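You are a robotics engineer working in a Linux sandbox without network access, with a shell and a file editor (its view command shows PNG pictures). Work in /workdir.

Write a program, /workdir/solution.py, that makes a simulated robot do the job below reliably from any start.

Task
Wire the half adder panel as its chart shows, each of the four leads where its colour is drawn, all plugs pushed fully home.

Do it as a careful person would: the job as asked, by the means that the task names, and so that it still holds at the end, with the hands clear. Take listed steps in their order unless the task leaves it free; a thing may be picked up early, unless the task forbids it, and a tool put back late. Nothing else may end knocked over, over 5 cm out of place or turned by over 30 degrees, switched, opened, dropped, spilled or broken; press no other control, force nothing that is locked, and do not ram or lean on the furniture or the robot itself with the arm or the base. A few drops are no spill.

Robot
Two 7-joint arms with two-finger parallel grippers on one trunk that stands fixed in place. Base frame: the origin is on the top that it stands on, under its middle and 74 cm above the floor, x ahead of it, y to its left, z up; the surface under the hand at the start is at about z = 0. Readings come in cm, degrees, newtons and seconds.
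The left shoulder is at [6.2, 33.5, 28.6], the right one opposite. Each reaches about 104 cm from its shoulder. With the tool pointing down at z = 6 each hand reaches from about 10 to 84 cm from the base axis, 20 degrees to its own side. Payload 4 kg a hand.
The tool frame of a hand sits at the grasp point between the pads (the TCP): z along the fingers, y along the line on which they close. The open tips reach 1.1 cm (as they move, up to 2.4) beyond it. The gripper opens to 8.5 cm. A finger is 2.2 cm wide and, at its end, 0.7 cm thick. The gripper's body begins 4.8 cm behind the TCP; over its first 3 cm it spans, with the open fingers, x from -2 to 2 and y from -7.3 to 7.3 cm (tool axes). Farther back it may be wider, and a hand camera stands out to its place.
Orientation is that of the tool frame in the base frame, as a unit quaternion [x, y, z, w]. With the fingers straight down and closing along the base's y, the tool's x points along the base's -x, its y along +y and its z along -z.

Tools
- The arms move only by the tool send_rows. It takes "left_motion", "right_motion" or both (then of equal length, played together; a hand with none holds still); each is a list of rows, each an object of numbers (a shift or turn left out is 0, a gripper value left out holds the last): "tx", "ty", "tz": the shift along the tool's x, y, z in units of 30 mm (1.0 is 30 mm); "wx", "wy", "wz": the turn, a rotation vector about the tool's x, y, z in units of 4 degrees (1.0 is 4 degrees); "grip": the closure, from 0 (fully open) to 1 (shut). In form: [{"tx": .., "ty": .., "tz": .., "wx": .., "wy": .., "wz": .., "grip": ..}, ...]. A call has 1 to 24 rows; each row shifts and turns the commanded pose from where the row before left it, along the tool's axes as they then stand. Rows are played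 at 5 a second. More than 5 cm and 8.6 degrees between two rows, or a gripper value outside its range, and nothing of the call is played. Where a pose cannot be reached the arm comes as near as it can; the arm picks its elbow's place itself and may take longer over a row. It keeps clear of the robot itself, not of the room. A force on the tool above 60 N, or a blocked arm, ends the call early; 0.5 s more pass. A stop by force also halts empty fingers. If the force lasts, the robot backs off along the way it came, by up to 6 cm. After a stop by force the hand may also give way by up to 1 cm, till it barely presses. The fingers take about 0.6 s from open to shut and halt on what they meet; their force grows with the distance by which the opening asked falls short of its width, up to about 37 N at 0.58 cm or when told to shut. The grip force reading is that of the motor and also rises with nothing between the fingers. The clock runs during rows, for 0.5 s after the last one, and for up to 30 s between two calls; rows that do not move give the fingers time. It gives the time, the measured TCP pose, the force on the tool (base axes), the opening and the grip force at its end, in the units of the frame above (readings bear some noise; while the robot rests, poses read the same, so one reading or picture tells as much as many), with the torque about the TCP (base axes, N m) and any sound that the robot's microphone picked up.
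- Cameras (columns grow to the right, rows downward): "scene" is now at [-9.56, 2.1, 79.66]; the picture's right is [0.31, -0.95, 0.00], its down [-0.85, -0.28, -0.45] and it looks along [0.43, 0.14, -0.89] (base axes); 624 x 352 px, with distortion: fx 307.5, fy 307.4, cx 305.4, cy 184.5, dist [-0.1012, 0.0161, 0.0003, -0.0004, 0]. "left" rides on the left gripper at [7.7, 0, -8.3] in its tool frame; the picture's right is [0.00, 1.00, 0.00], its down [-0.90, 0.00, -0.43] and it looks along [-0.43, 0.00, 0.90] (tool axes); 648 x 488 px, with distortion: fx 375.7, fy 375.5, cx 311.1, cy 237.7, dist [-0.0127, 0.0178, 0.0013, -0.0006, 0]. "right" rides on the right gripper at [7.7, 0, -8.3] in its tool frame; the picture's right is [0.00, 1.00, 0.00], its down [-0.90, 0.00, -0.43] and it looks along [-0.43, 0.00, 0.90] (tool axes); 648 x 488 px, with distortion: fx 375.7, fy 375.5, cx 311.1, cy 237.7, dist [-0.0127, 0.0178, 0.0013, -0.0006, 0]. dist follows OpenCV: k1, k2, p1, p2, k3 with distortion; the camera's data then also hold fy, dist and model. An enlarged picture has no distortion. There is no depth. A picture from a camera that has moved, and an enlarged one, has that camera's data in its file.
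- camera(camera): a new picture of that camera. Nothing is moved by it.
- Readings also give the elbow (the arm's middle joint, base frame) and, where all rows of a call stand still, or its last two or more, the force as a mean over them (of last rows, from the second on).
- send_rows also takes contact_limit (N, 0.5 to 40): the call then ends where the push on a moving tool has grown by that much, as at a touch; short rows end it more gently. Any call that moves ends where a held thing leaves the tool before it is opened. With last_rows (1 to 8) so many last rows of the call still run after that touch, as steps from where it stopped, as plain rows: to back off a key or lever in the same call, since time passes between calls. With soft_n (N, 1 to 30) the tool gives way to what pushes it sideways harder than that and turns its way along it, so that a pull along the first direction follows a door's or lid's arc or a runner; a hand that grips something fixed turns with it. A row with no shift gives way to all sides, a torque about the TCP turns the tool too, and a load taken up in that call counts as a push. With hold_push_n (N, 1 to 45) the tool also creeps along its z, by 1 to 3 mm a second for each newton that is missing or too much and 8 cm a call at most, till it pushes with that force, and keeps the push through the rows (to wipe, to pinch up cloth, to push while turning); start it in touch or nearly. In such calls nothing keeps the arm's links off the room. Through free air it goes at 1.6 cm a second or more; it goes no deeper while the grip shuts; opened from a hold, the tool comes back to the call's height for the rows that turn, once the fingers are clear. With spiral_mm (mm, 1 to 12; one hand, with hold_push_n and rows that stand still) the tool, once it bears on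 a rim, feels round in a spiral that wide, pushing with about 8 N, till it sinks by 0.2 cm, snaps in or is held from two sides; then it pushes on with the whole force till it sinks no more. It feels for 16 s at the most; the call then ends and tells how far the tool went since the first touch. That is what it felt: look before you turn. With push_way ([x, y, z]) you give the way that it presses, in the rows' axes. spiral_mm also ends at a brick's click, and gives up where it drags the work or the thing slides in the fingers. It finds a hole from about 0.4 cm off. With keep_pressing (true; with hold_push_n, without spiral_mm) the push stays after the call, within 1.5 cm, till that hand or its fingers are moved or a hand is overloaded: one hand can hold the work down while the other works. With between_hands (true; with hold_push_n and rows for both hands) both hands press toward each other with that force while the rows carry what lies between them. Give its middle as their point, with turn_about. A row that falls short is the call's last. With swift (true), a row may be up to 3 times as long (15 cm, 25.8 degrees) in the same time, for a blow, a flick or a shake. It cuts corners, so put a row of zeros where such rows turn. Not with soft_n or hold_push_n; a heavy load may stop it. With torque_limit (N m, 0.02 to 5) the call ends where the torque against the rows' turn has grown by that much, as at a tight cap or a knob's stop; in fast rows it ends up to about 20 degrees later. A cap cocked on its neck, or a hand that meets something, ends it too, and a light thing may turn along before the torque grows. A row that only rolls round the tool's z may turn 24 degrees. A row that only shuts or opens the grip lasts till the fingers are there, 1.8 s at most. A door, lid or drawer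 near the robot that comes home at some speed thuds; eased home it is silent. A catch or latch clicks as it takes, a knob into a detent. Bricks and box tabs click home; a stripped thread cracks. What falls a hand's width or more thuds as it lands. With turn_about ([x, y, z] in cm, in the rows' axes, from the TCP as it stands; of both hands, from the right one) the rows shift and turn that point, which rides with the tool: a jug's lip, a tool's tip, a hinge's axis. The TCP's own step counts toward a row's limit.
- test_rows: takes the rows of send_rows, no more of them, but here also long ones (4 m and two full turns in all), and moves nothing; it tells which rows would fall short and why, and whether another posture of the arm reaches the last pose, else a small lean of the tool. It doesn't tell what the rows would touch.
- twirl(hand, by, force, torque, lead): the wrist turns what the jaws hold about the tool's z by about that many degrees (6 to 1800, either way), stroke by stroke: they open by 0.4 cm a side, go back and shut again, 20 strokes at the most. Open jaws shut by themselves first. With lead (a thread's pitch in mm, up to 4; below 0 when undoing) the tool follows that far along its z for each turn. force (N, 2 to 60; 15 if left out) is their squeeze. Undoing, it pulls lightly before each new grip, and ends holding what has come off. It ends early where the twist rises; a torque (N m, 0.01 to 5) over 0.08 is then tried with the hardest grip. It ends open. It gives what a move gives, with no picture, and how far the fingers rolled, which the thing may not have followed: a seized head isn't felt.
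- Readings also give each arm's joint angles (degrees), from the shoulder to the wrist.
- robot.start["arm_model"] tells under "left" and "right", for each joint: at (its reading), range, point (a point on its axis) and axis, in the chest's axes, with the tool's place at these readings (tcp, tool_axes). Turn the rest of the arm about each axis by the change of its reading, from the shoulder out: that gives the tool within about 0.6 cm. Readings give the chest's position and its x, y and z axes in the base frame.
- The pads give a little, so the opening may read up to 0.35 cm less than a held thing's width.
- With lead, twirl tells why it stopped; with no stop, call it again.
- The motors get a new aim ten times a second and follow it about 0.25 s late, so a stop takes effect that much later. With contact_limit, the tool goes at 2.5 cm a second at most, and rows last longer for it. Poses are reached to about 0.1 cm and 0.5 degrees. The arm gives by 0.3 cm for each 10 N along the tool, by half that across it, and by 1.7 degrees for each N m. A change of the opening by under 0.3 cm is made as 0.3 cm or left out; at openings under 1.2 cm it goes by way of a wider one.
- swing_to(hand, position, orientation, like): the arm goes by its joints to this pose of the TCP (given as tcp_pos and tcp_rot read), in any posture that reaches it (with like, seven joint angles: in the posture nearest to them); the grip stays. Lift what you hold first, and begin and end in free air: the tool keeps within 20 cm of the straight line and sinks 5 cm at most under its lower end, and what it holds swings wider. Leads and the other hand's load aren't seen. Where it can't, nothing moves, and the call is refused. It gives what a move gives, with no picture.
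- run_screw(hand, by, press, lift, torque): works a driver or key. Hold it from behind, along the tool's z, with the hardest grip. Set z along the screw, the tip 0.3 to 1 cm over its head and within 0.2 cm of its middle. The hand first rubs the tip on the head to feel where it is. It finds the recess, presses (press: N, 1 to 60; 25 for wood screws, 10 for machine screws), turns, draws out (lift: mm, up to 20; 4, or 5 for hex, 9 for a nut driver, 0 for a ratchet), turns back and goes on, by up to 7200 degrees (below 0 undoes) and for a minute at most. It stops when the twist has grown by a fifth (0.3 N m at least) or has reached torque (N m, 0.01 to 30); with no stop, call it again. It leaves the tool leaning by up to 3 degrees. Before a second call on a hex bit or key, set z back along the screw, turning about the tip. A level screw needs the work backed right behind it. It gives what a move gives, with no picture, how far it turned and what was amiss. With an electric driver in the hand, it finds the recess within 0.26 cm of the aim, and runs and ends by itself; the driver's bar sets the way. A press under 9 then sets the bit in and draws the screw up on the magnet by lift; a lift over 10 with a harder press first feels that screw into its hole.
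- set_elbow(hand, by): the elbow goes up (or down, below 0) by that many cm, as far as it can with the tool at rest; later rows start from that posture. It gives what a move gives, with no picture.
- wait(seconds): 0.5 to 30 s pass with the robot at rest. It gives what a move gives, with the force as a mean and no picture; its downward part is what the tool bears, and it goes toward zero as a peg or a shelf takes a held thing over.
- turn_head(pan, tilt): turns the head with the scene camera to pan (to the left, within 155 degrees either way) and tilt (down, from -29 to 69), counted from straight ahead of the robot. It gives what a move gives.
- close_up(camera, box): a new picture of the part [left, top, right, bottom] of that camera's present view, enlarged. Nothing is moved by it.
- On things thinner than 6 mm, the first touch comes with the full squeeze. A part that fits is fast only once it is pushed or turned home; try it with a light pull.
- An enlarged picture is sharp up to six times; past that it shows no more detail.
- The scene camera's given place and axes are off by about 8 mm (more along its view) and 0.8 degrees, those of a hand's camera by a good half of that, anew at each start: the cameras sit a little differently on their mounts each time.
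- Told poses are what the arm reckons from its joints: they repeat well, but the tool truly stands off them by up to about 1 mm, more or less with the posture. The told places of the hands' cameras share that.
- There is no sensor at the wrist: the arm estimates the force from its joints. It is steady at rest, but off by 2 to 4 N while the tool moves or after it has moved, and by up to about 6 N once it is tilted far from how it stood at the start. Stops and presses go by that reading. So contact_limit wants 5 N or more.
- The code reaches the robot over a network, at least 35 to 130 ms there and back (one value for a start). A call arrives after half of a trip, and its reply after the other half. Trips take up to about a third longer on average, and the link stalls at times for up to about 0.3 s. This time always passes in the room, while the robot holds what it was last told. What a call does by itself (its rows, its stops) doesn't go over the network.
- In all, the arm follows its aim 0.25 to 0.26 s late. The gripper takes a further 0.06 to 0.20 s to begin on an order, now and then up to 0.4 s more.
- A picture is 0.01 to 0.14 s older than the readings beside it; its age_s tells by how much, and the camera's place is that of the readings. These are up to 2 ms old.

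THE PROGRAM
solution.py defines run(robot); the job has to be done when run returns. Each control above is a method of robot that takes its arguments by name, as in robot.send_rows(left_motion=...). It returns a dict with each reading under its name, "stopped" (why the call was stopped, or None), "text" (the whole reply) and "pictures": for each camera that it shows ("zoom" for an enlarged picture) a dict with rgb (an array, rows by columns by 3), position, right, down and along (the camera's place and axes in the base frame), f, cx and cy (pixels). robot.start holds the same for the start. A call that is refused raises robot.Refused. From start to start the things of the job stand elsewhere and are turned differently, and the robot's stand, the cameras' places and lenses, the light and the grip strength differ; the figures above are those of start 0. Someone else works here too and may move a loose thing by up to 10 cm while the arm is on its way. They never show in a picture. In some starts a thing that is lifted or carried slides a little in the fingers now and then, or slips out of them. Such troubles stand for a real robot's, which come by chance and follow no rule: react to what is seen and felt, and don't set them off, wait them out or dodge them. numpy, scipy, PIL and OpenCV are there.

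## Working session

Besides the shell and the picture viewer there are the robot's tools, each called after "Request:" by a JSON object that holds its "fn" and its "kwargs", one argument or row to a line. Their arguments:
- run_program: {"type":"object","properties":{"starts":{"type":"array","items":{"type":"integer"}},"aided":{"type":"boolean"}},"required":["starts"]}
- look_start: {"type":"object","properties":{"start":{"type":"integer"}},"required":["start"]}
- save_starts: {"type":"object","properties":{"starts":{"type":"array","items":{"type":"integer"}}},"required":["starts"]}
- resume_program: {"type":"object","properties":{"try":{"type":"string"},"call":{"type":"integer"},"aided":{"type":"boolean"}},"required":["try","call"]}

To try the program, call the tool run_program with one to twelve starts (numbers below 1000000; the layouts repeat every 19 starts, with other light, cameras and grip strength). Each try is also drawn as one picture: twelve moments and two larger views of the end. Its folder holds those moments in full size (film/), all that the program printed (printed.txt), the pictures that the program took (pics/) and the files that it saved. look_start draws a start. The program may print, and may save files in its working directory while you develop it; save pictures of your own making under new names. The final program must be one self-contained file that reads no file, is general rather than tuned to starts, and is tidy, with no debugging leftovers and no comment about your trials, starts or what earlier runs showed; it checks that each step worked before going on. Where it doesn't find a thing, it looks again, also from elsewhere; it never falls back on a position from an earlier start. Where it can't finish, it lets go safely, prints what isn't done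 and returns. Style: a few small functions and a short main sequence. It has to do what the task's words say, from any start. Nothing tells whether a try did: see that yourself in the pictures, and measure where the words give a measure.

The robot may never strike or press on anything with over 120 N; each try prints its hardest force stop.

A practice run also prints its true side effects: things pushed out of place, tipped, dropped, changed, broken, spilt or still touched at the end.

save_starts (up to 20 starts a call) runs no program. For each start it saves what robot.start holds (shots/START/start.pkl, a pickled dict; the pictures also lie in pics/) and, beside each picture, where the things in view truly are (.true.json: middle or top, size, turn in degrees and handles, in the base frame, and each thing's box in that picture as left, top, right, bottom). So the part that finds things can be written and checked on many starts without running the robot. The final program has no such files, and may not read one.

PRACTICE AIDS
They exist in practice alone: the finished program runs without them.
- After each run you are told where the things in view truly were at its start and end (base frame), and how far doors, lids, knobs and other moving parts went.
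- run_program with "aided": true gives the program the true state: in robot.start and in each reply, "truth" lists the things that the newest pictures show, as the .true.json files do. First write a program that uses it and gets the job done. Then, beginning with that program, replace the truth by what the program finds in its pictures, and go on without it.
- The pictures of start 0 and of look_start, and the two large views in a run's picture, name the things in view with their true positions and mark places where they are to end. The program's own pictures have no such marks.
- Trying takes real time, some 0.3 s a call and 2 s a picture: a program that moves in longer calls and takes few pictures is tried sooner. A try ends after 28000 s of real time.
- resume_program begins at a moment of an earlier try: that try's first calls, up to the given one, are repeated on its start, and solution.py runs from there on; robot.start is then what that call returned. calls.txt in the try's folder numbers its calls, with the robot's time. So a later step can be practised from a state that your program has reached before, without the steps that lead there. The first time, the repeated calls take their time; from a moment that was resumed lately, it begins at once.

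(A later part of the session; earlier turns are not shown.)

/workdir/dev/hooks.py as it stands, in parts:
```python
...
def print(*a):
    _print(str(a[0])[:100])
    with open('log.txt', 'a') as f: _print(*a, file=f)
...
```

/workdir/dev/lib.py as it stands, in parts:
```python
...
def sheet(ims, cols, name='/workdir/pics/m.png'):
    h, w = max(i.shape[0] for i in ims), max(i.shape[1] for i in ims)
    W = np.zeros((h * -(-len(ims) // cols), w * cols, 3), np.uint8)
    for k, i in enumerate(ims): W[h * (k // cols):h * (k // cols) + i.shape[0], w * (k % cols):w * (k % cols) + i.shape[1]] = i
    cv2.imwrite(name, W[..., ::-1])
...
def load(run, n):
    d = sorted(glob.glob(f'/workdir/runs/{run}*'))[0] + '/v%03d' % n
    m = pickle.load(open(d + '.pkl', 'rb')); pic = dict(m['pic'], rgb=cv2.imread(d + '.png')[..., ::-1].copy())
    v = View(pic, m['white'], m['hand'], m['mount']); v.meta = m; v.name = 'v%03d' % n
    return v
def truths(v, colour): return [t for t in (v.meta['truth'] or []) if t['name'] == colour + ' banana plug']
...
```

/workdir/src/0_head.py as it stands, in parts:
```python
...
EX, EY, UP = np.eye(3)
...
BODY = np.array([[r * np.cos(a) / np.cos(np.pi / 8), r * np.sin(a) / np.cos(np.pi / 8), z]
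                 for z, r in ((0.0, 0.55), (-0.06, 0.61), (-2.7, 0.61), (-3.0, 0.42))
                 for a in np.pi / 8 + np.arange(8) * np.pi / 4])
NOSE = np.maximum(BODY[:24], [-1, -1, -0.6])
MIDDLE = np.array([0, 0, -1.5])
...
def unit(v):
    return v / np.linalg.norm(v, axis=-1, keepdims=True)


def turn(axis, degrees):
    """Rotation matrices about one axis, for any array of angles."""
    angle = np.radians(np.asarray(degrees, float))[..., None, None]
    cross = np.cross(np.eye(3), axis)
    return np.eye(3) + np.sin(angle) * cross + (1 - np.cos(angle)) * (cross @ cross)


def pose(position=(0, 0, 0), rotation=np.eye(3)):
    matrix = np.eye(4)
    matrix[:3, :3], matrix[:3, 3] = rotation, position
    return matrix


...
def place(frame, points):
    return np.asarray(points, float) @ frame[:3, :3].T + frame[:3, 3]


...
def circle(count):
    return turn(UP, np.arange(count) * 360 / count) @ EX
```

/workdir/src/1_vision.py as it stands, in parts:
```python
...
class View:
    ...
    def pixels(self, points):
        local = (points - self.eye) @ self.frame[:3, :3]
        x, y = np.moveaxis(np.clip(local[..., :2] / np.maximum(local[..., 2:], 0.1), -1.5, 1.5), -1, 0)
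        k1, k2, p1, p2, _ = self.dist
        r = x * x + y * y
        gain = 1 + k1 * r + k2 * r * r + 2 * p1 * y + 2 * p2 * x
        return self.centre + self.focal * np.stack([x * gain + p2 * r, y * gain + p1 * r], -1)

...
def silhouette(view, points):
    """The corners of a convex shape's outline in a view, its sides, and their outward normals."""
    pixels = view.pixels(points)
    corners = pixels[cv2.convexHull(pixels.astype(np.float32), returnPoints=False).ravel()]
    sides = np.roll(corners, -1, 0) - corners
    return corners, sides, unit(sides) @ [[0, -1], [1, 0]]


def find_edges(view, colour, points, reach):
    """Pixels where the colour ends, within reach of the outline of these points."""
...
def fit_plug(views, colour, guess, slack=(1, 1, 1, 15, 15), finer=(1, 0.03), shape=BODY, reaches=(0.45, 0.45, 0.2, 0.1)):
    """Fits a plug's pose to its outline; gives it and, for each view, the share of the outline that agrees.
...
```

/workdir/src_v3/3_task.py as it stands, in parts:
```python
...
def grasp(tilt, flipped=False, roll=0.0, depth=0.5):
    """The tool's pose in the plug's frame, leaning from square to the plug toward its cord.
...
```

```bash
cd /workdir && cat src/3_task.py
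```

```text
# ---------------------------------------------------------------- getting to know the bench

def viewpoint(point, distance, yaw, lean=0.0):
    """The tool's pose from which the camera sees a point clear of the fingers, leaning from straight above."""
    rotation = turn(UP, yaw) @ turn(EY, 191.5 + lean)
    return pose(point - rotation @ (CAMERA_AT + distance * turn(EY, -11.5) @ UP), rotation)


def scene_pictures(robot):
    yield robot.camera(camera="scene")["pictures"]["scene"]
    for pan, tilt in ((10, 55), (35, 60), (-10, 60), (20, 45)):
        robot.turn_head(pan=pan, tilt=tilt)
        yield robot.camera(camera="scene")["pictures"]["scene"]


def locate_panel(robot, arms):
    for picture in scene_pictures(robot):
        panel = find_panel(View(picture))
        if panel is not None:
            return panel
        for arm in arms:
            arm.shift(5 * UP - 2 * EX)
    raise Setback("the panel was not found")


def learn_wiring(robot, room):
    """Notes where the chart stands and gives the colour that it draws at each socket."""
    for picture in scene_pictures(robot):
        panel = find_panel(View(picture))
        chart = panel is not None and read_chart(View(picture, white_of(View(picture), panel)), panel)
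        if chart:
            room.chart = shifted(chart[0], -panel[:3, 3] * [1, 1, 0])
            return chart[1]
    raise Setback("the chart could not be read")


def calibrate(arm):
    """Finds how the hand's camera really sits, and the panel's exact place; tells whether that worked."""
    room, views = arm.room, []
    for lean in (15, -15, 15, 0, -15, 15, 0):
        targets = [viewpoint(room.panel[:3, 3], 25, yaw, lean) for yaw in range(0, 360, 15)]
        paths = [[target @ pose([0, side, 0]) for side in (-6, 6)] for target in targets
                 if all(target[:3, 1] @ view.hand[:3, 1] < 0.6 for view in views[-4:])]
        with suppress(Setback):
            views += arm.look_along(paths, room.panel[:3, 3], 1.3)
            found = len(views) >= 6 and fit_mount(views, room.panel)
            if found:
                arm.mount, room.panel = found
                arm.white = white_of(views[-1], room.panel)
                return True
    return False


def look_down(arms, spot, zoom):
    """Three views of a spot from above, taken by the handier arm."""
    above = np.clip(spot, [17, -99, 0], arms[0].room.panel[:3, 3] + [8, 19, 0])
    paths = [[viewpoint(above + size * corner, 42, yaw, lean) for corner in circle(3)] for size in (-6, 6)
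             for yaw in (-105, -90, -75, 75, 90, 105) for lean in (-10, 0, 10)]
    arm = min(arms, key=lambda arm: arm.stances(paths)[1].min(initial=1e3) + SWITCH_COST * arm.parked)
    return arm.look_along(paths, spot, zoom)


def examine(arms, spot):
    """Looks closely round a spot and notes the exact poses of the loose plugs there."""
    views = look_down(arms, spot, 3.5)
    for colour in HUES:
        fits = [fit_plug(views, colour, rough) for rough in find_plugs(views, colour)[:4]]
        arms[0].room.note(views, colour, [settled(plug, views[0].eye) for plug, shares in fits if np.median(shares) > 0.45])


def search(arms, colour):
    """The loose plugs of one colour, looked for first where that lead was last seen."""
    room = arms[0].room
    middle = room.panel[:3, 3] * [1, 1, 0]
    last = np.mean([plug[1, 3] - middle[1] for plug in room.loose[colour]] or LOOKOUTS[:1])
    for x, y in product((-6, 3), sorted(LOOKOUTS, key=lambda y: abs(y - np.clip(1.3 * last, -19, 16)))):
        room.views = look_down(arms, middle + [x, y, 0], 1)
        for name in HUES:
            room.note(room.views, name, find_plugs(room.views, name))
        rough, looked_at = list(room.loose[colour]), []
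        for spot in [place(plug, MIDDLE) for plug in rough[:3]]:
            if all(np.linalg.norm(spot - other) > 4.5 for other in looked_at):
                examine(arms, spot)
                looked_at.append(spot)
        plugs = [plug for plug in room.loose[colour] if not any(plug is other for other in rough)]
        if plugs:
            return plugs
    raise Setback(f"no loose {colour} plug was found")


# ---------------------------------------------------------------- taking a plug and laying it down

def grasp(tilt, flipped=False, roll=0.0, depth=0.5):
    """The tool's pose in the plug's frame, leaning from square to the plug toward its cord.

    The fingertips reach past the plug's axis by depth.
    """
    rotation = turn(EY, tilt - 90) @ turn(UP, 180 * flipped)
    tip = FINGER_TIP @ rotation.T
    return pose(rotation=turn(UP, roll)) @ pose([-depth - tip[:, 0].min(), 0, -1.37 - tip[:, 2].mean()], rotation)


def way_down(low):
    return [shifted(low, share * max(HOVER - low[2, 3], 8) * UP) for share in (1, 0.6, 0.25, 0)]


def pick_paths(plug, holds):
    """Two ways to the plug for each hold; they begin a little aside, where the camera gets a second view."""
    paths = [way_down(plug @ hold) for hold in holds]
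    return [[path[0] @ pose([-3.5, side, -3.0])] + path for path in paths for side in (-4, 4)]


def socket_paths(socket, hold):
    """Ways into a socket from every side, each ending with the open hand drawn back."""
    homes = [pose(socket, turn(UP, side) @ PIN_DOWN) @ hold for side in range(0, 360, 15)]
    return [way_down(home) + [home @ pose([0, 0, -4])] for home in homes]


def rolls(plug):
    """From which sides a plug may be taken: from above if it lies, from all round if it stands."""
    return range(0, 360, 30) if abs(plug[2, 2]) > 0.6 else [0]


def plan_pick(arms, plugs, socket):
    """The best arm, plug, holds and stances from which the plug can go straight on into the socket, or None."""
    plans = []
    for arm in sorted(arms, key=lambda arm: arm.parked):
        for tilt, penalty in ((45, 0), (50, 10), (40, 25)):
            ends, end_costs, _ = arm.stances(socket_paths(socket, grasp(tilt)))
            for plug in plugs if len(ends) else []:
                holds = [grasp(tilt, roll=roll) for roll in rolls(plug)]
                goals, costs, indices = arm.stances(pick_paths(plug, holds), plug)
                costs = 3 * (costs + (end_costs + effort(goals[:, None], ends)).min(1))
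                total = (costs + effort(arm.q, goals)).min(initial=np.inf) / 3 + penalty + SWITCH_COST * arm.parked
                plans.append((total, arm, plug, holds, (goals, costs, indices)))
        if min([plan[0] for plan in plans], default=np.inf) < 2 * SWITCH_COST:
            break
    return best_of(plans)


def plan_rescue(arms, plugs):
    """Like plan_pick, but with any hold that will lift one of the plugs."""
    plans = []
    for arm, plug in product(arms, plugs):
        holds = [grasp(tilt, flipped, roll, 0.3) for tilt in (30, 15, 0, -15, -30, -45) for flipped in (False, True)
                 for roll in {*rolls(plug), -15, 15}]
        goals, costs, indices = arm.stances(pick_paths(plug, holds), plug)
        costs = costs + 200 * np.abs([hold[0, 1] for hold in holds])[indices // 2]
        total = (costs + effort(arm.q, goals) / 3).min(initial=np.inf) + SWITCH_COST * arm.parked
        plans.append((total, arm, plug, holds, (goals, 3 * costs, indices)))
    return best_of(plans)


def best_of(plans):
    plans = [plan for plan in plans if plan[0] < np.inf]
    return min(plans, key=lambda plan: plan[0] + 2 * plan[1].room.whim(1))[1:] if plans else None


def close_in(arm, colour, plug, hold):
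    """Comes down to just over a plug, looking at it on the way; gives its pose as seen last."""
    views = [arm.look(place(plug, MIDDLE), 2.5)]
    for stage, limits in ((0, {}), (2, {"contact_limit": 12})):
        if arm.move(way_down(plug @ hold)[stage], **limits):
            raise Setback("something is in the way above the plug")
        views.append(arm.look(place(plug, MIDDLE), 2.2))
        seen, shares = fit_plug(views, colour, plug, (0.2, 0.5, 0.5, 8, 2))
        if shares[1:].min() < 0.4 or np.linalg.norm(seen[:3, 2] - plug[:3, 2]) > 0.25:
            raise Setback(f"the {colour} plug is not where it was seen")
        plug = seen if abs(seen[2, 2]) > 0.6 else settled(seen, views[-1].eye)
    return plug


def pick(colour, arm, plug, holds, stances):
    """Takes a plug and lifts it; the arm then knows its hold, which is the tool's pose in the plug's frame."""
    arm.other.park()
    hold = holds[arm.travel(*stances) // 2]
    known, plug = plug, close_in(arm, colour, plug, hold)
    if arm.move(plug @ hold, 0.3, contact_limit=8):
        arm.shift(0.1 * UP)
    for _ in range(2):
        held = np.linalg.inv(arm.tcp) @ plug
        if np.linalg.norm(np.linalg.inv(held)[:3, 3] - hold[:3, 3]) > 0.55:
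            raise Setback("the fingers did not get round the plug")
        arm.grip(1.0)
        if arm.has_plug:
            break
        arm.grip(JAWS_OPEN)
        arm.shift(0.3 * UP)
    else:
        raise Setback("the fingers did not close on the plug alone")
    # The pads centre the plug and turn two of its flats toward themselves.
    face, pin = held[:3, 3] * [1, 0, 1], unit(held[:3, 2] * [1, 0, 1])
    arm.hold = np.linalg.inv(pose(face, axes_of(pin, pin[0] * EY)))
    if arm.move(way_down(arm.tcp)[0], contact_limit=20) or not arm.has_plug:
        raise Setback("the plug did not come up with the hand")
    arm.room.loose[colour] = [other for other in arm.room.loose[colour] if other is not known]


def resting_poses(arm, anchor):
    """Poses for the held plug on free table; first those that are near and point away from the panel."""
    room, rods = arm.room, arm.room.rods()
    middle = room.panel[:3, 3] * [1, 1, 0]
    spots = middle + np.mgrid[-22:9:3, -31:26:3, 0.6:1].T.reshape(-1, 3)
    plugs = [lying_pose(spot, pin) for spot, pin in product(spots, circle(12))
             if anchor is None or np.linalg.norm(spot - 1.5 * pin - anchor) < CORD_REACH - 2]
    plugs.sort(key=lambda plug: np.linalg.norm(plug[:2, 3] - arm.tcp[:2, 3]) - 20 * unit(plug[:3, 3] - middle) @ plug[:3, 2]
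               + 0.1 * room.whim(1))
    for plug in plugs:
        patch = place(plug, np.mgrid[-0.3:0, -2:2.1:0.25, -4:1.6:0.25].T.reshape(-1, 3))
        if room.distance(patch + UP, rods).min() > 1.2:
            yield plug, room.is_bare(patch)


def resting_paths(arms, arm, anchor, socket, swerves):
    """Ways to lay the held plug so that it can be taken to the socket, even if it swerves by these angles."""
    takers = [each for each in arms if len(each.stances(socket_paths(socket, grasp(45)))[0])]

    def is_handy(plug):
        return any(each.stances(pick_paths(plug, [grasp(45)]))[1].min(initial=np.inf) < 60 for each in takers)

    for plug, bare in resting_poses(arm, anchor):
        path = way_down(plug @ arm.hold)
        if (bare or len(swerves) < 2) and all(is_handy(plug @ pose(rotation=turn(EX, angle))) for angle in swerves):
            if len(arm.stances([path])[0]):
                yield path


def lay_down(arms, arm, colour, socket):
    """Lays the held plug where it is easy to take, else on any free spot, else on what is under it."""
    anchor = arm.room.anchor(colour)
    low = shifted(arm.tcp, -arm.tcp[2, 3] * UP)
    for swerves in ((0, 20, -20), (0,), ()):
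        with suppress(Setback):
            low = arm.visit(list(islice(resting_paths(arms, arm, anchor, socket, swerves), 6)), anchor)[-1]
            break
    if arm.has_plug:
        arm.move(shifted(low, 0.1 * UP), contact_limit=8)
    withdraw(arm)


def withdraw(arm):
    """Lets go and draws the hand back and up."""
    arm.hold = None
    arm.grip(JAWS_OPEN)
    if arm.tcp[2, 3] < HOVER - 2:
        arm.move(arm.tcp @ pose([0, 0, -4]), contact_limit=12)
        arm.shift((HOVER + 1 - arm.tcp[2, 3]) * UP)


def cord_paths(room, colour, plug):
    """Ways down to those stretches of a plug's cord that lie on the table or the panel a little way from it."""
    paths = []
    for level in (0.2, PANEL_TOP + 0.2):
        points = place(plug, MIDDLE) * [1, 1, 0] + np.mgrid[-14:14:0.15, -14:14:0.15, level:level + 1].T.reshape(-1, 3)
        cord = points[np.min([view.sample(view.tint(colour), points) for view in room.views], 0) > 0.5]
        for point in RANDOM.permutation(cord)[:40]:
            near = cord[np.linalg.norm(cord - point, axis=1) < 1.2]
            _, spreads, ways = np.linalg.svd(near - near.mean(0))
            if len(near) > 10 and spreads[0] > 3 * spreads[1] and 4 < np.linalg.norm(point - place(plug, MIDDLE)) < 14:
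                stretch = lying_pose(near.mean(0) + 1.37 * ways[0], ways[0])
                paths += [way_down(stretch @ grasp(0, flipped, depth=0.1)) for flipped in (False, True)]
    return paths


def tug(arms, colour, plug):
    """Draws a plug that no hand can get at out by its cord."""
    paths = cord_paths(arms[0].room, colour, plug)
    arm = min(arms, key=lambda arm: arm.stances(paths)[1].min(initial=1e3) + SWITCH_COST * arm.parked)
    top, *_, low = arm.visit(paths)
    if arm.move(low, contact_limit=8):
        arm.shift(0.1 * UP)
    arm.grip(1.0)
    arm.move(top, contact_limit=8)
    arm.move(shifted(low, 2 * UP), contact_limit=8)
    withdraw(arm)


def fetch(arms, colour, socket):
    """Takes a loose plug so that it can go into the socket, first laying it handier if need be; gives the arm."""
    for _ in range(4):
        plugs = search(arms, colour)
        plan = plan_pick(arms, plugs, socket)
        if plan:
            pick(colour, *plan)
            return plan[0]
        plan = plan_rescue(arms, plugs)
        if plan:
            pick(colour, *plan)
            lay_down(arms, plan[0], colour, socket)
        else:
            tug(arms, colour, plugs[0])
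    raise Setback(f"no {colour} plug lies so that it can be plugged in")


# ---------------------------------------------------------------- plugging in
# A seat is the pose that the held plug will have when it is home.

def tip_over(arm, seat, height, aside=0):
    """The tool's pose that puts the pin's tip that high over the panel."""
    return shifted(seat, (PIN + height) * UP + aside) @ arm.hold


def check_hold(arm, colour):
    """Looks how the plug sits between the fingers now; gives the view."""
    if not arm.has_plug:
        raise Setback("the plug has slipped from the fingers")
    view = arm.look(place(arm.plug, [0, 0, -0.7]), 2.2)
    plug, shares = fit_plug([view], colour, arm.plug, (0.03, 0.1, 0.5, 2, 2))
    if shares.min() > 0.25:
        arm.hold = np.linalg.inv(plug) @ arm.tcp
    return view


def sight_socket(views, guess):
    """The point nearest to the lines of sight to a socket, drawn gently toward the guess."""
    weights = np.diag([0.02, 0.02, 0.3])
    pulls = weights @ guess
    for view in views:
        middle = socket_middle(view, guess)
        if middle is not None:
            ray = unit(middle - view.eye)
            across = np.eye(3) - np.outer(ray, ray)
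            weights, pulls = weights + across, pulls + across @ middle
    return np.linalg.solve(weights, pulls)


def bring_over(arm, colour, socket):
    """Carries the held plug to just over a socket; gives its seat as seen from there."""
    paths = socket_paths(socket, arm.hold)
    blind = [200 * arm.room.hides(socket, place(path[3], CAMERA_AT)) for path in paths]
    seat = arm.visit(paths, arm.room.anchor(colour), blind)[3] @ np.linalg.inv(arm.hold)
    views = [arm.look(socket, 3)]
    check_hold(arm, colour)
    arm.move(tip_over(arm, seat, 1.0), contact_limit=12)
    return pose(sight_socket(views + [check_hold(arm, colour)], socket), seat[:3, :3])


def sweep(arm, seat, cord):
    """Pushes a cord, given by points from the socket, away with the pin, set down on the barest side."""
    ways, at = circle(16), tip_over(arm, seat, 0.1)[:3, 3]
    fits = np.cumprod([arm.has_room(at + reach * ways) for reach in (-1.1, 1.2, 1.8, 2.4, 3.0)], 0).sum(0)
    gaps = np.linalg.norm(cord + 1.1 * ways[:, None], axis=-1).min(1)
    best = np.argmax(np.minimum(gaps, 0.9) + 0.15 * fits + 0.3 * RANDOM.random(len(ways)) + 9 * (fits > 1))
    if fits[best] > 1:
        arm.move(tip_over(arm, seat, 0.7, -1.1 * ways[best]), contact_limit=8)
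        arm.shift(-0.9 * UP, 0.1, contact_limit=8)
        arm.shift(0.12 * UP)
        arm.shift((1.1 + 0.6 * fits[best]) * ways[best], contact_limit=8)
        arm.shift(0.9 * UP)
        arm.move(tip_over(arm, seat, 1.0), contact_limit=12)


def clear_socket(arm, colour, seat, radius):
    """Sweeps away cords that lie this near to the socket, where the plug would come to stand on them."""
    around = (np.arange(0.1, 2, 0.1)[:, None, None] * circle(48)).reshape(-1, 3)
    for _ in range(3):
        arm.move(tip_over(arm, seat, 0.35), contact_limit=12)
        view = check_hold(arm, colour)
        cord = around[view.sample(view.tint(), seat[:3, 3] + around + 0.17 * UP) > 0.5]
        if np.sum(np.linalg.norm(cord, axis=1) < radius) < 4:
            return
        arm.shift(0.5 * UP)
        sweep(arm, seat, cord)


def enter(arm, seat):
    """Feels for the hole with the pin, along the camera's line of sight, where the tip's place is least sure."""
    for offset in (0, 0.17, -0.17, 0.34, -0.34, 0.51, -0.51):
        for height in (0.3, 0.2):
            arm.move(tip_over(arm, seat, height, offset * seat[:3, 0]))
        arm.shift(-0.85 * UP, 0.07, contact_limit=11)
        if arm.plug[2, 3] - PIN < seat[2, 3] - 0.24:
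            if offset:
                arm.shift(-offset * seat[:3, 0])
            return
        arm.shift(0.5 * UP)
    raise Setback("the pin did not find the socket")


def bear(arm, force, zero):
    """Presses straight down, or eases off, till the plug bears that force."""
    for _ in range(8):
        missing = force - (arm.reading("contact_force")[2] - zero)
        if abs(missing) < 2.5:
            break
        arm.shift(-missing / STIFFNESS * UP, 0.15)


def let_go_and_look(arm, colour, seat):
    """Opens the fingers; gives the pose of the plug in its socket as seen, or as reckoned if it is hidden."""
    reckoned = shifted(seat, max(arm.plug[2, 3] - seat[2, 3], 0 if "snap" in arm.heard else 0.4) * UP)
    arm.grip(JAWS_OPEN)
    view = arm.look(place(seat, MIDDLE), 2.2)
    fits = [fit_plug([view], colour, shifted(seat, rise * UP), (0.02, 0.1, 0.5, 2, 1)) for rise in (0, 0.3, 0.6)]
    plug, shares = max(fits, key=lambda fit: fit[1].min())
    return plug if shares.min() > 0.3 else reckoned


def push_home(arm, colour, seat, zero):
    """Pushes a plug that stands in its socket; tells whether it then sits on the panel, else holds it again."""
    arm.heard, rise = "", PIN
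    for force in (26, 30, 34):
        bear(arm, force, zero)
        bear(arm, 0, zero)
        plug = let_go_and_look(arm, colour, seat)
        before, rise = rise, plug[2, 3] - seat[2, 3]
        if rise < 0.14:
            return True
        arm.hold = grasp(np.degrees(np.arcsin(arm.hold[2, 2])))
        arm.move(plug @ arm.hold, contact_limit=12)
        arm.grip(1.0)
        if not arm.has_plug or before - rise < 0.05:
            break
    return False


def plug_in(arms, colour, index):
    """Fetches a plug of this colour and pushes it home in that socket; if it stays high, draws it and tries again."""
    socket = arms[0].room.socket(index)
    arm = fetch(arms, colour, socket)
    seat = bring_over(arm, colour, socket)
    zero = arm.reading("contact_force")[2]
    for radius in (0.6, 1.1, 1.6):
        clear_socket(arm, colour, seat, radius)
        enter(arm, seat)
        if push_home(arm, colour, seat, zero):
            arm.room.seated[index] = colour
            return withdraw(arm)
        arm.move(tip_over(arm, seat, 1.0), 0.3)
    raise Setback("the plug does not go home")


def recover(arms, colour, socket):
    """After a setback: lays down what a hand still holds and takes the hands up."""
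    for arm in arms:
        if arm.hold is not None and arm.has_plug:
            if arm.tcp[2, 3] < HOVER - 2:
                arm.move(way_down(arm.tcp)[0], contact_limit=30)
            lay_down(arms, arm, colour, socket)
        elif not arm.parked:
            withdraw(arm)


def wire(arms, colour, index):
    """Plugs one socket, and starts over in another way after a setback."""
    room = arms[0].room
    for room.setbacks in range(TRIES):
        try:
            plug_in(arms, colour, index)
            break
        except Setback as setback:
            print(f"{SOCKET_NAMES[index]}: {setback}")
            recover(arms, colour, room.socket(index))
    room.setbacks = 0


def inspect(arms):
    """Looks the panel over and forgets every plug that is no longer in its socket."""
    room = arms[0].room
    views = look_down(arms, room.panel[:3, 3], 3)
    for index, colour in list(room.seated.items()):
        plug, shares = fit_plug(views, colour, pose(room.socket(index), PIN_DOWN), (0.1, 0.1, 0.5, 1, 1))
        if shares.max() < 0.2 or plug[2, 3] - room.panel[2, 3] > 0.6:
            del room.seated[index]


# ---------------------------------------------------------------- the job

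def get_ready(robot, arms):
    """Finds the panel and reads the chart; gives the wiring and the arms that can work at the panel."""
    room = arms[0].room
    room.panel = locate_panel(robot, arms)
    for arm in arms:
        arm.grip(JAWS_OPEN)
        arm.park()
    wiring = learn_wiring(robot, room)
    workers = [arm for arm in arms if calibrate(arm)]
    if not workers:
        raise Setback("neither hand's camera could make out the sockets")
    return wiring, workers


def run(robot):
    readings, room = dict(robot.start), Room()
    arms = [Arm(robot, side, readings, room) for side in ("left", "right")]
    arms[0].other, arms[1].other = arms[1], arms[0]
    try:
        wiring, workers = get_ready(robot, arms)
        for _ in range(ROUNDS):
            for index in [index for index in ORDER if index not in room.seated]:
                wire(workers, wiring[index], index)
            inspect(workers)
            if len(room.seated) == len(SOCKETS):
                break
        for arm in arms:
            arm.park()
    except Setback as setback:
        print(f"Stopped: {setback}")
    missing = [name for index, name in enumerate(SOCKET_NAMES) if index not in room.seated]
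    print(f"Not plugged: {', '.join(missing)}" if missing else "All eight plugs are home.")
```

```bash
cd /workdir && cat dev/hooks.py && cat dev/lib.py && cat dev/k3.py && cat dev/k4.py && cat dev/k6.py && cat dev/x_probe.py && nproc && ls runs | tail -30
```

```text
# ================================================================ development hooks
import pickle, time, os
np.set_printoptions(precision=2, suppress=True, linewidth=200)
DEV = dict(n=0, truth=None, clock=0, t0=time.time())
_print = print
def log(*a):
    with open('log.txt', 'a') as f: _print('[%5.0f|%4.0f]' % (DEV['clock'], time.time() - DEV['t0']), *a, file=f)
def print(*a):
    _print(str(a[0])[:100])
    with open('log.txt', 'a') as f: _print(*a, file=f)
LIMIT = 1500
def restore(robot, run, n, colour=None):
    import types
    start = pickle.load(open('/workdir/shots/%s/start.pkl' % run.split('start')[1], 'rb'))
    now = dict(robot.start); readings = dict(start); room = Room()
    fake = types.SimpleNamespace(start=start)
    arms = [Arm(fake, side, readings, room) for side in ('left', 'right')]
    arms[0].other, arms[1].other = arms[1], arms[0]
    readings.update(now); readings.update(robot.wait(seconds=0.5))
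    for k in range(1, n + 1):
        m = pickle.load(open('/workdir/runs/%s/v%03d.pkl' % (run, k), 'rb'))
        arm = arms[m['side'] == 'right']; arm.mount, arm.white = m['mount'], m['white']
    room.panel, room.chart, room.seated = m['panel'], m['chart'], m['seated']
    for a in arms: a.robot = robot; a.parked = a.tcp[2, 3] > 60
    DEV.update(room=room, colour=colour)
    if colour:
        arm.hold = grasp(45)
        for _ in range(2): check_hold(arm, colour)
    return arms, arm, room
def desc(p):
    a = p[:3, 2]; return f"c={place(p,[0,0,-1.1])} yaw={(np.degrees(np.arctan2(a[1],a[0]))+90+180)%360-180:.1f} tilt={np.degrees(np.arccos(np.clip(-a[2],-1,1))):.1f}"
def truth_near(colour, p=None):
    T = [t for t in (DEV['truth'] or []) if t['name'] == colour + ' banana plug']
    if p is not None: T = sorted(T, key=lambda t: np.linalg.norm(t['centre'] - place(p, [0, 0, -1.1])))[:1]
    return ' TRUE ' + '; '.join(f"{t['centre']} {t['yaw']} {t['tilt']}" for t in T) if T else ''
_call = Arm.call
def call(self, control, **k):
    try: r = _call(self, control, **k)
    except Setback as e: log('NOTE refused', str(e)[:60], self.q.round(), np.round(k.get('like', 0))); raise
    DEV['clock'] = self.readings.get('clock', 0)
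    if DEV['clock'] > LIMIT: raise SystemExit('time cap')
    if r.get('truth') is not None: DEV['truth'] = r['truth']
    if r.get('stopped'): log('  STOP', self.side, control, r['stopped'][:150], self.q, self.tcp[:3, 3])
    if control == 'swing_to':
        d = np.abs(self.q - k['like']).max()
        if d > 8: log('  swing off', np.array(k['like']), self.q)
    for line in r.get('text', '').split('\n'):
        if 'out of reach' in line or 'sound' in line or 'heard' in line: log('  TEXT', line[:200], r.get('heard'))
    return r
Arm.call = call
_look = Arm.look
def look(self, at, zoom):
    DEV['room'] = self.room; v = _look(self, at, zoom); DEV['n'] += 1; v.name = 'v%03d' % DEV['n']
    pic = dict(v.picture); pic.pop('rgb')
    cv2.imwrite(v.name + '.png', v.picture['rgb'][..., ::-1], [cv2.IMWRITE_PNG_COMPRESSION, 1])
    pickle.dump(dict(pic=pic, white=self.white, hand=self.tcp, mount=self.mount, truth=DEV['truth'], panel=self.room.panel,
                     chart=self.room.chart, seated=dict(self.room.seated), side=self.side), open(v.name + '.pkl', 'wb'))
    return v
Arm.look = look
_travel = Arm.travel
def travel(self, goals, costs, indices, anchor=None):
    i = _travel(self, goals, costs, indices, anchor); log(' travel', self.side, 'n', len(goals), 'i', i, 'q', self.q.round(), 'tcp', self.tcp[:3, 3].round(1)); return i
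Arm.travel = travel
_grip = Arm.grip
def grip(self, c):
    _grip(self, c); w = self.reading('gripper_width')
    if c > 0.9: log(' grip', w, self.reading('gripper_force'), 'F', self.reading('contact_force'), 'tcp', self.tcp[:3, 3])
    return w
Arm.grip = grip
DEPTH = [0]
_fit_plug = fit_plug
def fit_plug(views, colour, guess, *a, **k):
    p, s = _fit_plug(views, colour, guess, *a, **k)
    if not DEPTH[0] and (a or colour == DEV.get('colour')):
        d = np.linalg.inv(guess) @ p
        log(' fit', [v.name for v in views], np.array(s), desc(p), 'd', d[:3, 3], Rotation.from_matrix(d[:3, :3]).as_rotvec(degrees=True)[:2].round(1), truth_near(colour, p))
    return p, s
_find_plugs = find_plugs
def find_plugs(views, colour):
    DEPTH[0] += 1
    try: f = _find_plugs(views, colour)
    finally: DEPTH[0] -= 1
    g = [p for p in f if DEV['room'].is_loose(p)]
    if g and views[0].focal[0] < 400 and colour == DEV.get('colour'): log(' find', views[0].name, colour, [desc(p) for p in g], truth_near(colour))
    return f
find_plugs = find_plugs
def traced(name, show=lambda r: '', before=None):
    f = globals()[name]
    def g(*a, **k):
        if before: log(name, before(*a, **k))
        r = f(*a, **k)
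        if show: log(' ' + name + ' ->', show(r))
        return r
    globals()[name] = g
traced('locate_panel', lambda r: r[:3, 3])
traced('learn_wiring', lambda r: r)
traced('fit_mount', lambda r: r and (r[0][:3, 3], Rotation.from_matrix(r[0][:3, :3]).as_rotvec(degrees=True), r[1][:3, 3], np.degrees(r[1][1, 0]).round(2)))
traced('white_of', lambda r: r)
traced('plug_in', None, lambda arms, c, i: (DEV.update(colour=c), f'======== {c} {i} cpu {time.process_time():.0f}')[1])
traced('plan_pick', lambda r: r and (r[0].side, desc(r[1])))
traced('plan_rescue', lambda r: r and (r[0].side, desc(r[1])))
traced('lay_down', None, lambda *a: '')
traced('inspect', None, lambda *a: '')
traced('tug', None, lambda *a: 'NOTE')
traced('sweep', None, lambda arm, seat, cord: 'NOTE %.2f' % np.linalg.norm(cord, axis=1).min())
traced('cord_paths', lambda r: len(r))
_lgl = let_go_and_look
def let_go_and_look(arm, colour, seat):
    reck = arm.plug[2, 3] - seat[2, 3]; p = _lgl(arm, colour, seat)
    T = sorted([t for t in (DEV['truth'] or []) if t['name'] == colour + ' banana plug'], key=lambda t: np.linalg.norm(t['centre'] - seat[:3, 3]))
    log('NOTE rise %.2f/%.2f' % (p[2, 3] - seat[2, 3], reck), '(%.1f)' % (T[0]['centre'][2] - 4.5) if T else '')
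    return p
_enter = enter
def enter(arm, seat):
    _enter(arm, seat); log(' entered', (arm.plug[:3, 3] - seat[:3, 3] - PIN * UP), 'F', arm.reading('contact_force'))
_withdraw = withdraw
def withdraw(arm):
    if arm.hold is not None: log(' release', desc(arm.plug), 'F', arm.reading('contact_force'))
    _withdraw(arm)
traced('sight_socket', lambda r: r)
_bear = bear
def bear(arm, force, zero):
    _bear(arm, force, zero); log(' bear', force, 'F', arm.reading('contact_force'), 'tcp', arm.tcp[:3, 3]) if force else None
import glob, pickle, json, time, sys
exec(''.join(open(f).read() for f in sorted(glob.glob('/workdir/src/*.py'))))
np.set_printoptions(precision=2, suppress=True, linewidth=180)
def hand_of(s, h): return pose(s[h + '_tcp_pos'], Rotation.from_quat(s[h + '_tcp_rot']).as_matrix())
def draw(view, plugs, zoom=1, gamma=0.7):
    im = (255 * np.clip(view.picture['rgb'] / 255, 0, 1) ** gamma).astype(np.uint8)
    im = cv2.resize(im, None, fx=zoom, fy=zoom, interpolation=cv2.INTER_CUBIC)
    px = lambda P: ((view.pixels(P) + 0.5) * zoom - 0.5)
    for p in plugs:
        h = cv2.convexHull(px(place(p, BODY)).astype(np.float32))
        cv2.polylines(im, [(h * 16).astype(np.int32)], True, (0, 255, 255), 1, cv2.LINE_AA, 4)
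        a, b = (px(place(p, [[0, 0, 0], [0, 0, PIN]])) * 16).astype(int)
        cv2.line(im, tuple(a), tuple(b), (255, 0, 255), 1, cv2.LINE_AA, 4)
    return im
def sheet(ims, cols, name='/workdir/pics/m.png'):
    h, w = max(i.shape[0] for i in ims), max(i.shape[1] for i in ims)
    W = np.zeros((h * -(-len(ims) // cols), w * cols, 3), np.uint8)
    for k, i in enumerate(ims): W[h * (k // cols):h * (k // cols) + i.shape[0], w * (k % cols):w * (k % cols) + i.shape[1]] = i
    cv2.imwrite(name, W[..., ::-1])
def desc(p):
    a = p[:3, 2]; return f"c={place(p,[0,0,-1.1])} yaw={(np.degrees(np.arctan2(a[1],a[0]))+90+180)%360-180:.1f} tilt={np.degrees(np.arccos(-a[2])):.1f}"
def load(run, n):
    d = sorted(glob.glob(f'/workdir/runs/{run}*'))[0] + '/v%03d' % n
    m = pickle.load(open(d + '.pkl', 'rb')); pic = dict(m['pic'], rgb=cv2.imread(d + '.png')[..., ::-1].copy())
    v = View(pic, m['white'], m['hand'], m['mount']); v.meta = m; v.name = 'v%03d' % n
    return v
def truths(v, colour): return [t for t in (v.meta['truth'] or []) if t['name'] == colour + ' banana plug']
def truth_pose(t):
    a=np.radians(t['yaw']-90); ph=np.radians(t['tilt']); pin=np.array([np.cos(a)*np.sin(ph),np.sin(a)*np.sin(ph),-np.cos(ph)])
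    return lying_pose(np.array(t['centre'])+1.1*pin,pin)
import sys,types; sys.path.insert(0,'dev')
from lib import *
import lib
def body(rings):
    return np.array([[r * np.cos(a) / np.cos(np.pi / 8), r * np.sin(a) / np.cos(np.pi / 8), z] for z, r in rings for a in np.pi / 8 + np.arange(8) * np.pi / 4])
def nose_fit(view,colour,guess,rf=0.55,ch=0.08,ro=0.61,L=0.6,slack=(0.15,0.1,0.5,2,15,30,0.02),starts=(0,15,-15)):
    NOSE=body(((0,rf),(-ch,ro),(-L,ro)))
    old=lib.BODY; lib.BODY=NOSE; best=None
    slack=np.array(slack)
    def moved(x): return guess@pose(MIDDLE)@nudge(np.append(x[:5],0))@pose(-MIDDLE,turn(UP,x[5]))
    for r0 in starts:
        x=np.zeros(7); x[5]=r0
        for reach in (0.3,0.15,0.06,0.04):
            P,E,N=outline(view,colour,moved(x),reach)
            keep=P[:,2]>-L+1e-6; P,E,N=P[keep],E[keep],N[keep]
            sc=view.scale(guess[:3,3])
            def gaps(x): return (((view.pixels(place(moved(x),P))-E)*N).sum(1)+x[6]*sc)
            def mis(x):
                g=gaps(x)/0.5
                return np.append(0.5*g/(1+(g/max(1.0,40*reach))**2)**0.45,x/slack)
            f=least_squares(mis,x,x_scale=slack,max_nfev=20); x=f.x
        g=gaps(x); score=np.exp(-0.5*(g/0.5)**2).sum()
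        if best is None or score>best[0]: best=(score,x,moved(x),np.median(np.abs(g)),len(g))
    lib.BODY=old
    return best
def start_guess(v,colour,tilt):
    g=v.hand@np.linalg.inv(grasp(tilt))
    return g
def world_pitch(p,v):
    away=unit((p[:3,3]-v.eye)*[1,1,0]); return np.degrees(np.arcsin(p[:3,2]@away))
if __name__=='__main__':
  for rf,ch in ((0.55,0.08),(0.57,0.08),(0.57,0.1),(0.55,0.1),(0.55,0.06)):
    print(rf,ch)
    for run,ns in (('016',range(2,16)),('015',range(4,14))):
      out=[];T=[];R=[];S=[]
      for n in ns:
        v=load(run,n); g=start_guess(v,'red',50)
        g=g@pose([0,0,0.25])
        b=nose_fit(v,'red',g,rf,ch)
        t=min(truths(v,'red'),key=lambda t:np.linalg.norm(t['centre']-g[:3,3]))
        out.append(world_pitch(b[2],v)); T.append(t['tilt']*(1 if run=='015' else -1)); R.append(b[3]); S.append(b[1])
      print(' err',(np.array(out)-T).round(1),'res %.2f'%np.mean(R),np.mean(S,0))
import sys,re; sys.path.insert(0,'dev')
from k3 import *
def cases(pattern='/workdir/runs/014*'):
    C=[]
    for d in sorted(glob.glob(pattern)):
        L=open(d+'/log.txt').read().split('\n'); col=None
        for i,l in enumerate(L):
            m=re.search(r'======== (\w+)',l)
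            if m: col=m.group(1)
            if 'sight_socket' in l:
                for ll in (L[i-1],L[i+1]):
                    m=re.search(r"fit \['v(\d+)'\] \[(\S+)\] c=\[ *(\S+) +(\S+) +(\S+?) *\].*TRUE \[.*\] \S+ (\d+)",ll)
                    if m: C.append((d.split('/')[-1],int(m.group(1)),col,np.array([float(m.group(k)) for k in (3,4,5)]),int(m.group(6))))
    return C
def guess_of(v,c):
    return pose(c-1.1*UP,axes_of(-UP,-v.hand[:3,1]*-1))
if __name__=='__main__':
    C=cases(); print(len(C))
    V=[(load(r+'/' if 0 else r,n),col,c,t,r) for r,n,col,c,t in C[::2]]
    for rf,ch in ((0.55,0.08),(0.55,0.06),(0.56,0.06),(0.54,0.06)):
        res=[]
        for v,col,c,t,r in V:
            b=nose_fit(v,col,guess_of(v,c),rf,ch); res.append((t,world_pitch(b[2],v),b[3],b[0]))
        res=np.array(res); small=res[:,0]<=1
        print(rf,ch,'small: mean %.1f sd %.1f'%(res[small,1].mean(),res[small,1].std()),'res %.3f'%res[:,2].mean(),'score %.1f'%res[:,3].mean())
        print('  ',res[small,1].round(0)); print('  ',[(int(a),round(b)) for a,b,_,_ in res[~small]])
import sys,re; sys.path.insert(0,'dev')
from lib import *
import lib
from k4 import cases,guess_of
def world_pitch(p,v):
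    away=unit((p[:3,3]-v.eye)*[1,1,0]); return np.degrees(np.arcsin(p[:3,2]@away))
def fn(view,colour,guess):
    fits = [fit_plug([view], colour, guess @ pose(rotation=turn(UP, roll)), (0.15, 0.1, 0.5, 2, 10), (20, 0.008),
                     NOSE, (0.5, 0.25, 0.1, 0.04, 0.02)) for roll in (0, 15, -15)]
    return max(fits, key=lambda fit: fit[1][0])
for run,ns in (('016',range(2,16)),('015',range(4,14))):
    out=[]
    for n in ns:
        v=load(run,n); g=v.hand@np.linalg.inv(grasp(50))
        p,s=fn(v,'red',g)
        t=min(truths(v,'red'),key=lambda t:np.linalg.norm(t['centre']-g[:3,3]))
        out.append((world_pitch(p,v)-t['tilt']*(1 if run=='015' else -1),s[0],*(np.linalg.inv(g)@p@pose(MIDDLE))[[0,2],3]))
    print(np.array(out).T)
res=[];t0=time.time()
for r,n,col,c,t in cases():
    v=load(r,n); g=guess_of(v,c); p,s=fn(v,col,g); res.append((t,world_pitch(p,v),s[0],(np.linalg.inv(g)@p@pose(MIDDLE))[0,3]))
res=np.array(res); print((time.time()-t0)/len(res))
err=np.abs(res[:,1])-res[:,0]
for lo,hi in ((0,.35),(.35,.42),(.42,.47),(.47,.52),(.52,.58),(.58,1)):
    m=(res[:,2]>=lo)&(res[:,2]<hi); print(lo,hi,m.sum(),err[m].round(0), 'x sd %.2f'%res[m,3].std())
small=(res[:,0]<=1)&(res[:,2]>0.47); print(res[small,1].mean(),res[small,1].std(),res[small,3].mean())
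def run(robot):
    arms, arm, room = restore(robot, '014_start0', 45, None)
    DEV['colour']='red'
    arm.hold = grasp(50)
    for _ in range(1): check_hold(arm, 'red')
    seat = pose([37.98,17.27,3.39], arm.plug[:3,:3])
    x = unit(seat[:3,0]*[1,1,0]); seat = pose(seat[:3,3], axes_of(-UP, np.cross(-UP, x)))
    log(seat, arm.plug, arm.hold)
    for offset in (0, 0.17, -0.17, 0.34, -0.34, 0.51, -0.51):
        for height in (0.3, 0.2):
            arm.move(tip_over(arm, seat, height, offset * seat[:3, 0]))
        arm.look(seat[:3,3], 4); log('above', offset, arm.plug[:3,3]-seat[:3,3]-PIN*UP, arm.reading('contact_force'), truth_near('red', arm.plug))
        arm.shift(-0.85 * UP, 0.07, contact_limit=11)
        arm.look(seat[:3,3], 4); log('down', offset, arm.plug[:3,3]-seat[:3,3]-PIN*UP, arm.reading('contact_force'), truth_near('red', arm.plug))
        arm.shift(0.5 * UP)
2
002_start1
003_start0
004_start0
005_start1
006_start1
007_start1
008_start3
009_start3
009_start6
009_start8
010_start6
011_start1
011_start6
012_start0
012_start13
012_start18
012_start3
012_start6
012_start8
013_start8
014_start0
014_start1
014_start13
014_start15
014_start18
014_start2
014_start6
014_start8
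015_start0
016_start0
```

```bash
cd /workdir && cat > dev/k7.py <<'E'
import sys,re; sys.path.insert(0,'dev')
from lib import *
import lib
from k4 import cases,guess_of
def world_pitch(p,v):
    away=unit((p[:3,3]-v.eye)*[1,1,0]); return np.degrees(np.arcsin(p[:3,2]@away))
def fn(view,colour,guess,slack=(0.15, 0.1, 0.5, 2, 10),finer=(20, 0.008),L=0.6,reaches=(0.5, 0.25, 0.1, 0.04, 0.02),rolls=(0,15,-15)):
    N=np.maximum(BODY[:24], [-1, -1, -L])
    fits = [fit_plug([view], colour, guess @ pose(rotation=turn(UP, roll)), slack, finer, N, reaches) for roll in rolls]
    return max(fits, key=lambda fit: fit[1][0])
if __name__=='__main__':
  V=[]
  for run,ns in (('016',range(2,16)),('015',range(4,14))):
    for n in ns:
        v=load(run,n); g=v.hand@np.linalg.inv(grasp(50))
        t=min(truths(v,'red'),key=lambda t:np.linalg.norm(t['centre']-g[:3,3]))
        V.append((v,g,t['tilt']*(1 if run=='015' else -1)))
  for k in (dict(),dict(finer=(30,0.02)),dict(finer=(30,0.02),slack=(0.15,0.1,0.5,2,15)),dict(L=0.3),dict(L=0.3,finer=(30,0.02)),dict(reaches=(0.5,0.25,0.1,0.04)),dict(slack=(0.4,0.1,0.5,2,15))):
    out=[]
    for v,g,t in V:
        p,s=fn(v,'red',g,**k); out.append((world_pitch(p,v)-t,s[0],(np.linalg.inv(g)@p@pose(MIDDLE))[0,3]))
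    out=np.array(out); print(k,'\n',out[:,0].round(0),out[:,1].mean().round(2),out[:,2].round(2))
  ims=[]
  for v,g,t in V[::4]:
    p,s=fn(v,'red',g)
    im=(255*np.clip(v.picture['rgb']/255,0,1)**0.7).astype(np.uint8).copy()
    c,_,_=silhouette(v,place(p,NOSE)); cv2.polylines(im,[(c*16).astype(np.int32)],True,(0,255,255),1,cv2.LINE_AA,4)
    for e in find_edges(v,'red',place(p,NOSE),0.04): cv2.circle(im,tuple((e*16).astype(int)),20,(0,255,0),-1,cv2.LINE_AA,4)
    x,y=v.pixels(p[:3,3]).astype(int); im=im[max(0,y-130):y+130,max(0,x-130):x+130]
    ims.append(cv2.resize(im,None,fx=2,fy=2))
  sheet(ims,3)
E
python dev/k7.py
```

```text
{} 
 [ 6.  9.  7.  7.  6.  6.  5.  4.  2.  4.  6.  0. -0. -1.  1.  8.  1.  9. -0.  1.  7.  7.  0.  4.] 0.44 [-0.08 -0.04 -0.05 -0.06 -0.05 -0.02 -0.01 -0.02  0.01  0.02  0.06  0.05  0.03  0.03  0.04 -0.05  0.01 -0.05  0.02 -0.01 -0.03 -0.03 -0.01 -0.02]
{'finer': (30, 0.02)} 
 [-0.  7.  6.  7.  7.  6.  5.  9.  3.  1.  5.  1.  0. -1. -0.  5.  8.  9.  7.  6.  5.  7. -0.  8.] 0.44 [ 0.   -0.01 -0.01 -0.    0.    0.01 -0.    0.03  0.01  0.01  0.02  0.03  0.03  0.03  0.02  0.01 -0.02 -0.01 -0.   -0.01 -0.03  0.    0.03  0.02]
{'finer': (30, 0.02), 'slack': (0.15, 0.1, 0.5, 2, 15)} 
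 [ 6.  7.  4.  6. -0.  5.  4.  7.  3.  1.  4.  0.  0. -1.  1.  5.  8.  9.  7.  5.  5.  7. -0.  8.] 0.43 [-0.02 -0.01 -0.01 -0.01 -0.01  0.    0.    0.    0.02  0.01  0.02  0.02  0.03  0.02  0.01  0.01 -0.   -0.01 -0.   -0.01 -0.    0.    0.03  0.02]
{'L': 0.3} 
 [ 9.  7.  7.  9.  7. 10.  3.  8.  1.  6.  6.  1. -0. -0.  1.  8.  9. 11. -0.  7.  7.  7. -0.  0.] 0.38 [-0.04 -0.05 -0.03 -0.03 -0.02  0.02 -0.03  0.   -0.    0.05  0.05  0.02  0.03  0.03  0.   -0.04 -0.02 -0.02  0.02 -0.04 -0.03 -0.02  0.01  0.02]
{'L': 0.3, 'finer': (30, 0.02)} 
 [ 8.  9.  5. 11.  6.  4.  4. 15.  2. 10.  2. 15. -0. -1.  1.  8.  1.  9. -0.  7.  1. 13. -0.  0.] 0.39 [-0.   -0.01  0.01  0.   -0.01 -0.   -0.    0.02  0.01  0.03  0.01  0.06  0.04  0.04  0.02  0.    0.02  0.02  0.01 -0.    0.    0.02 -0.03 -0.  ]
{'reaches': (0.5, 0.25, 0.1, 0.04)} 
 [ 9.  8.  4.  8.  7.  6.  6.  7.  4.  3.  4.  1.  0. -0.  1.  1.  5. 11.  2.  7.  7.  8.  1.  5.] 0.5 [-0.05 -0.05 -0.04 -0.03 -0.04 -0.01 -0.    0.01  0.02  0.02  0.04  0.03  0.03  0.04  0.01  0.01 -0.06 -0.04 -0.07 -0.04 -0.03 -0.   -0.   -0.03]
{'slack': (0.4, 0.1, 0.5, 2, 15)} 
 [-0.  7.  5.  7.  6.  6.  5.  6.  2.  4.  9.  1. -0. -1.  1.  1.  9.  9. -0.  7.  6.  9. -0. -1.] 0.43 [ 0.11 -0.13 -0.13 -0.12 -0.12 -0.03 -0.03 -0.01  0.03  0.03  0.17  0.19  0.22  0.19 -0.01  0.03 -0.07 -0.13  0.14 -0.09 -0.07 -0.01  0.09 -0.09]
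```

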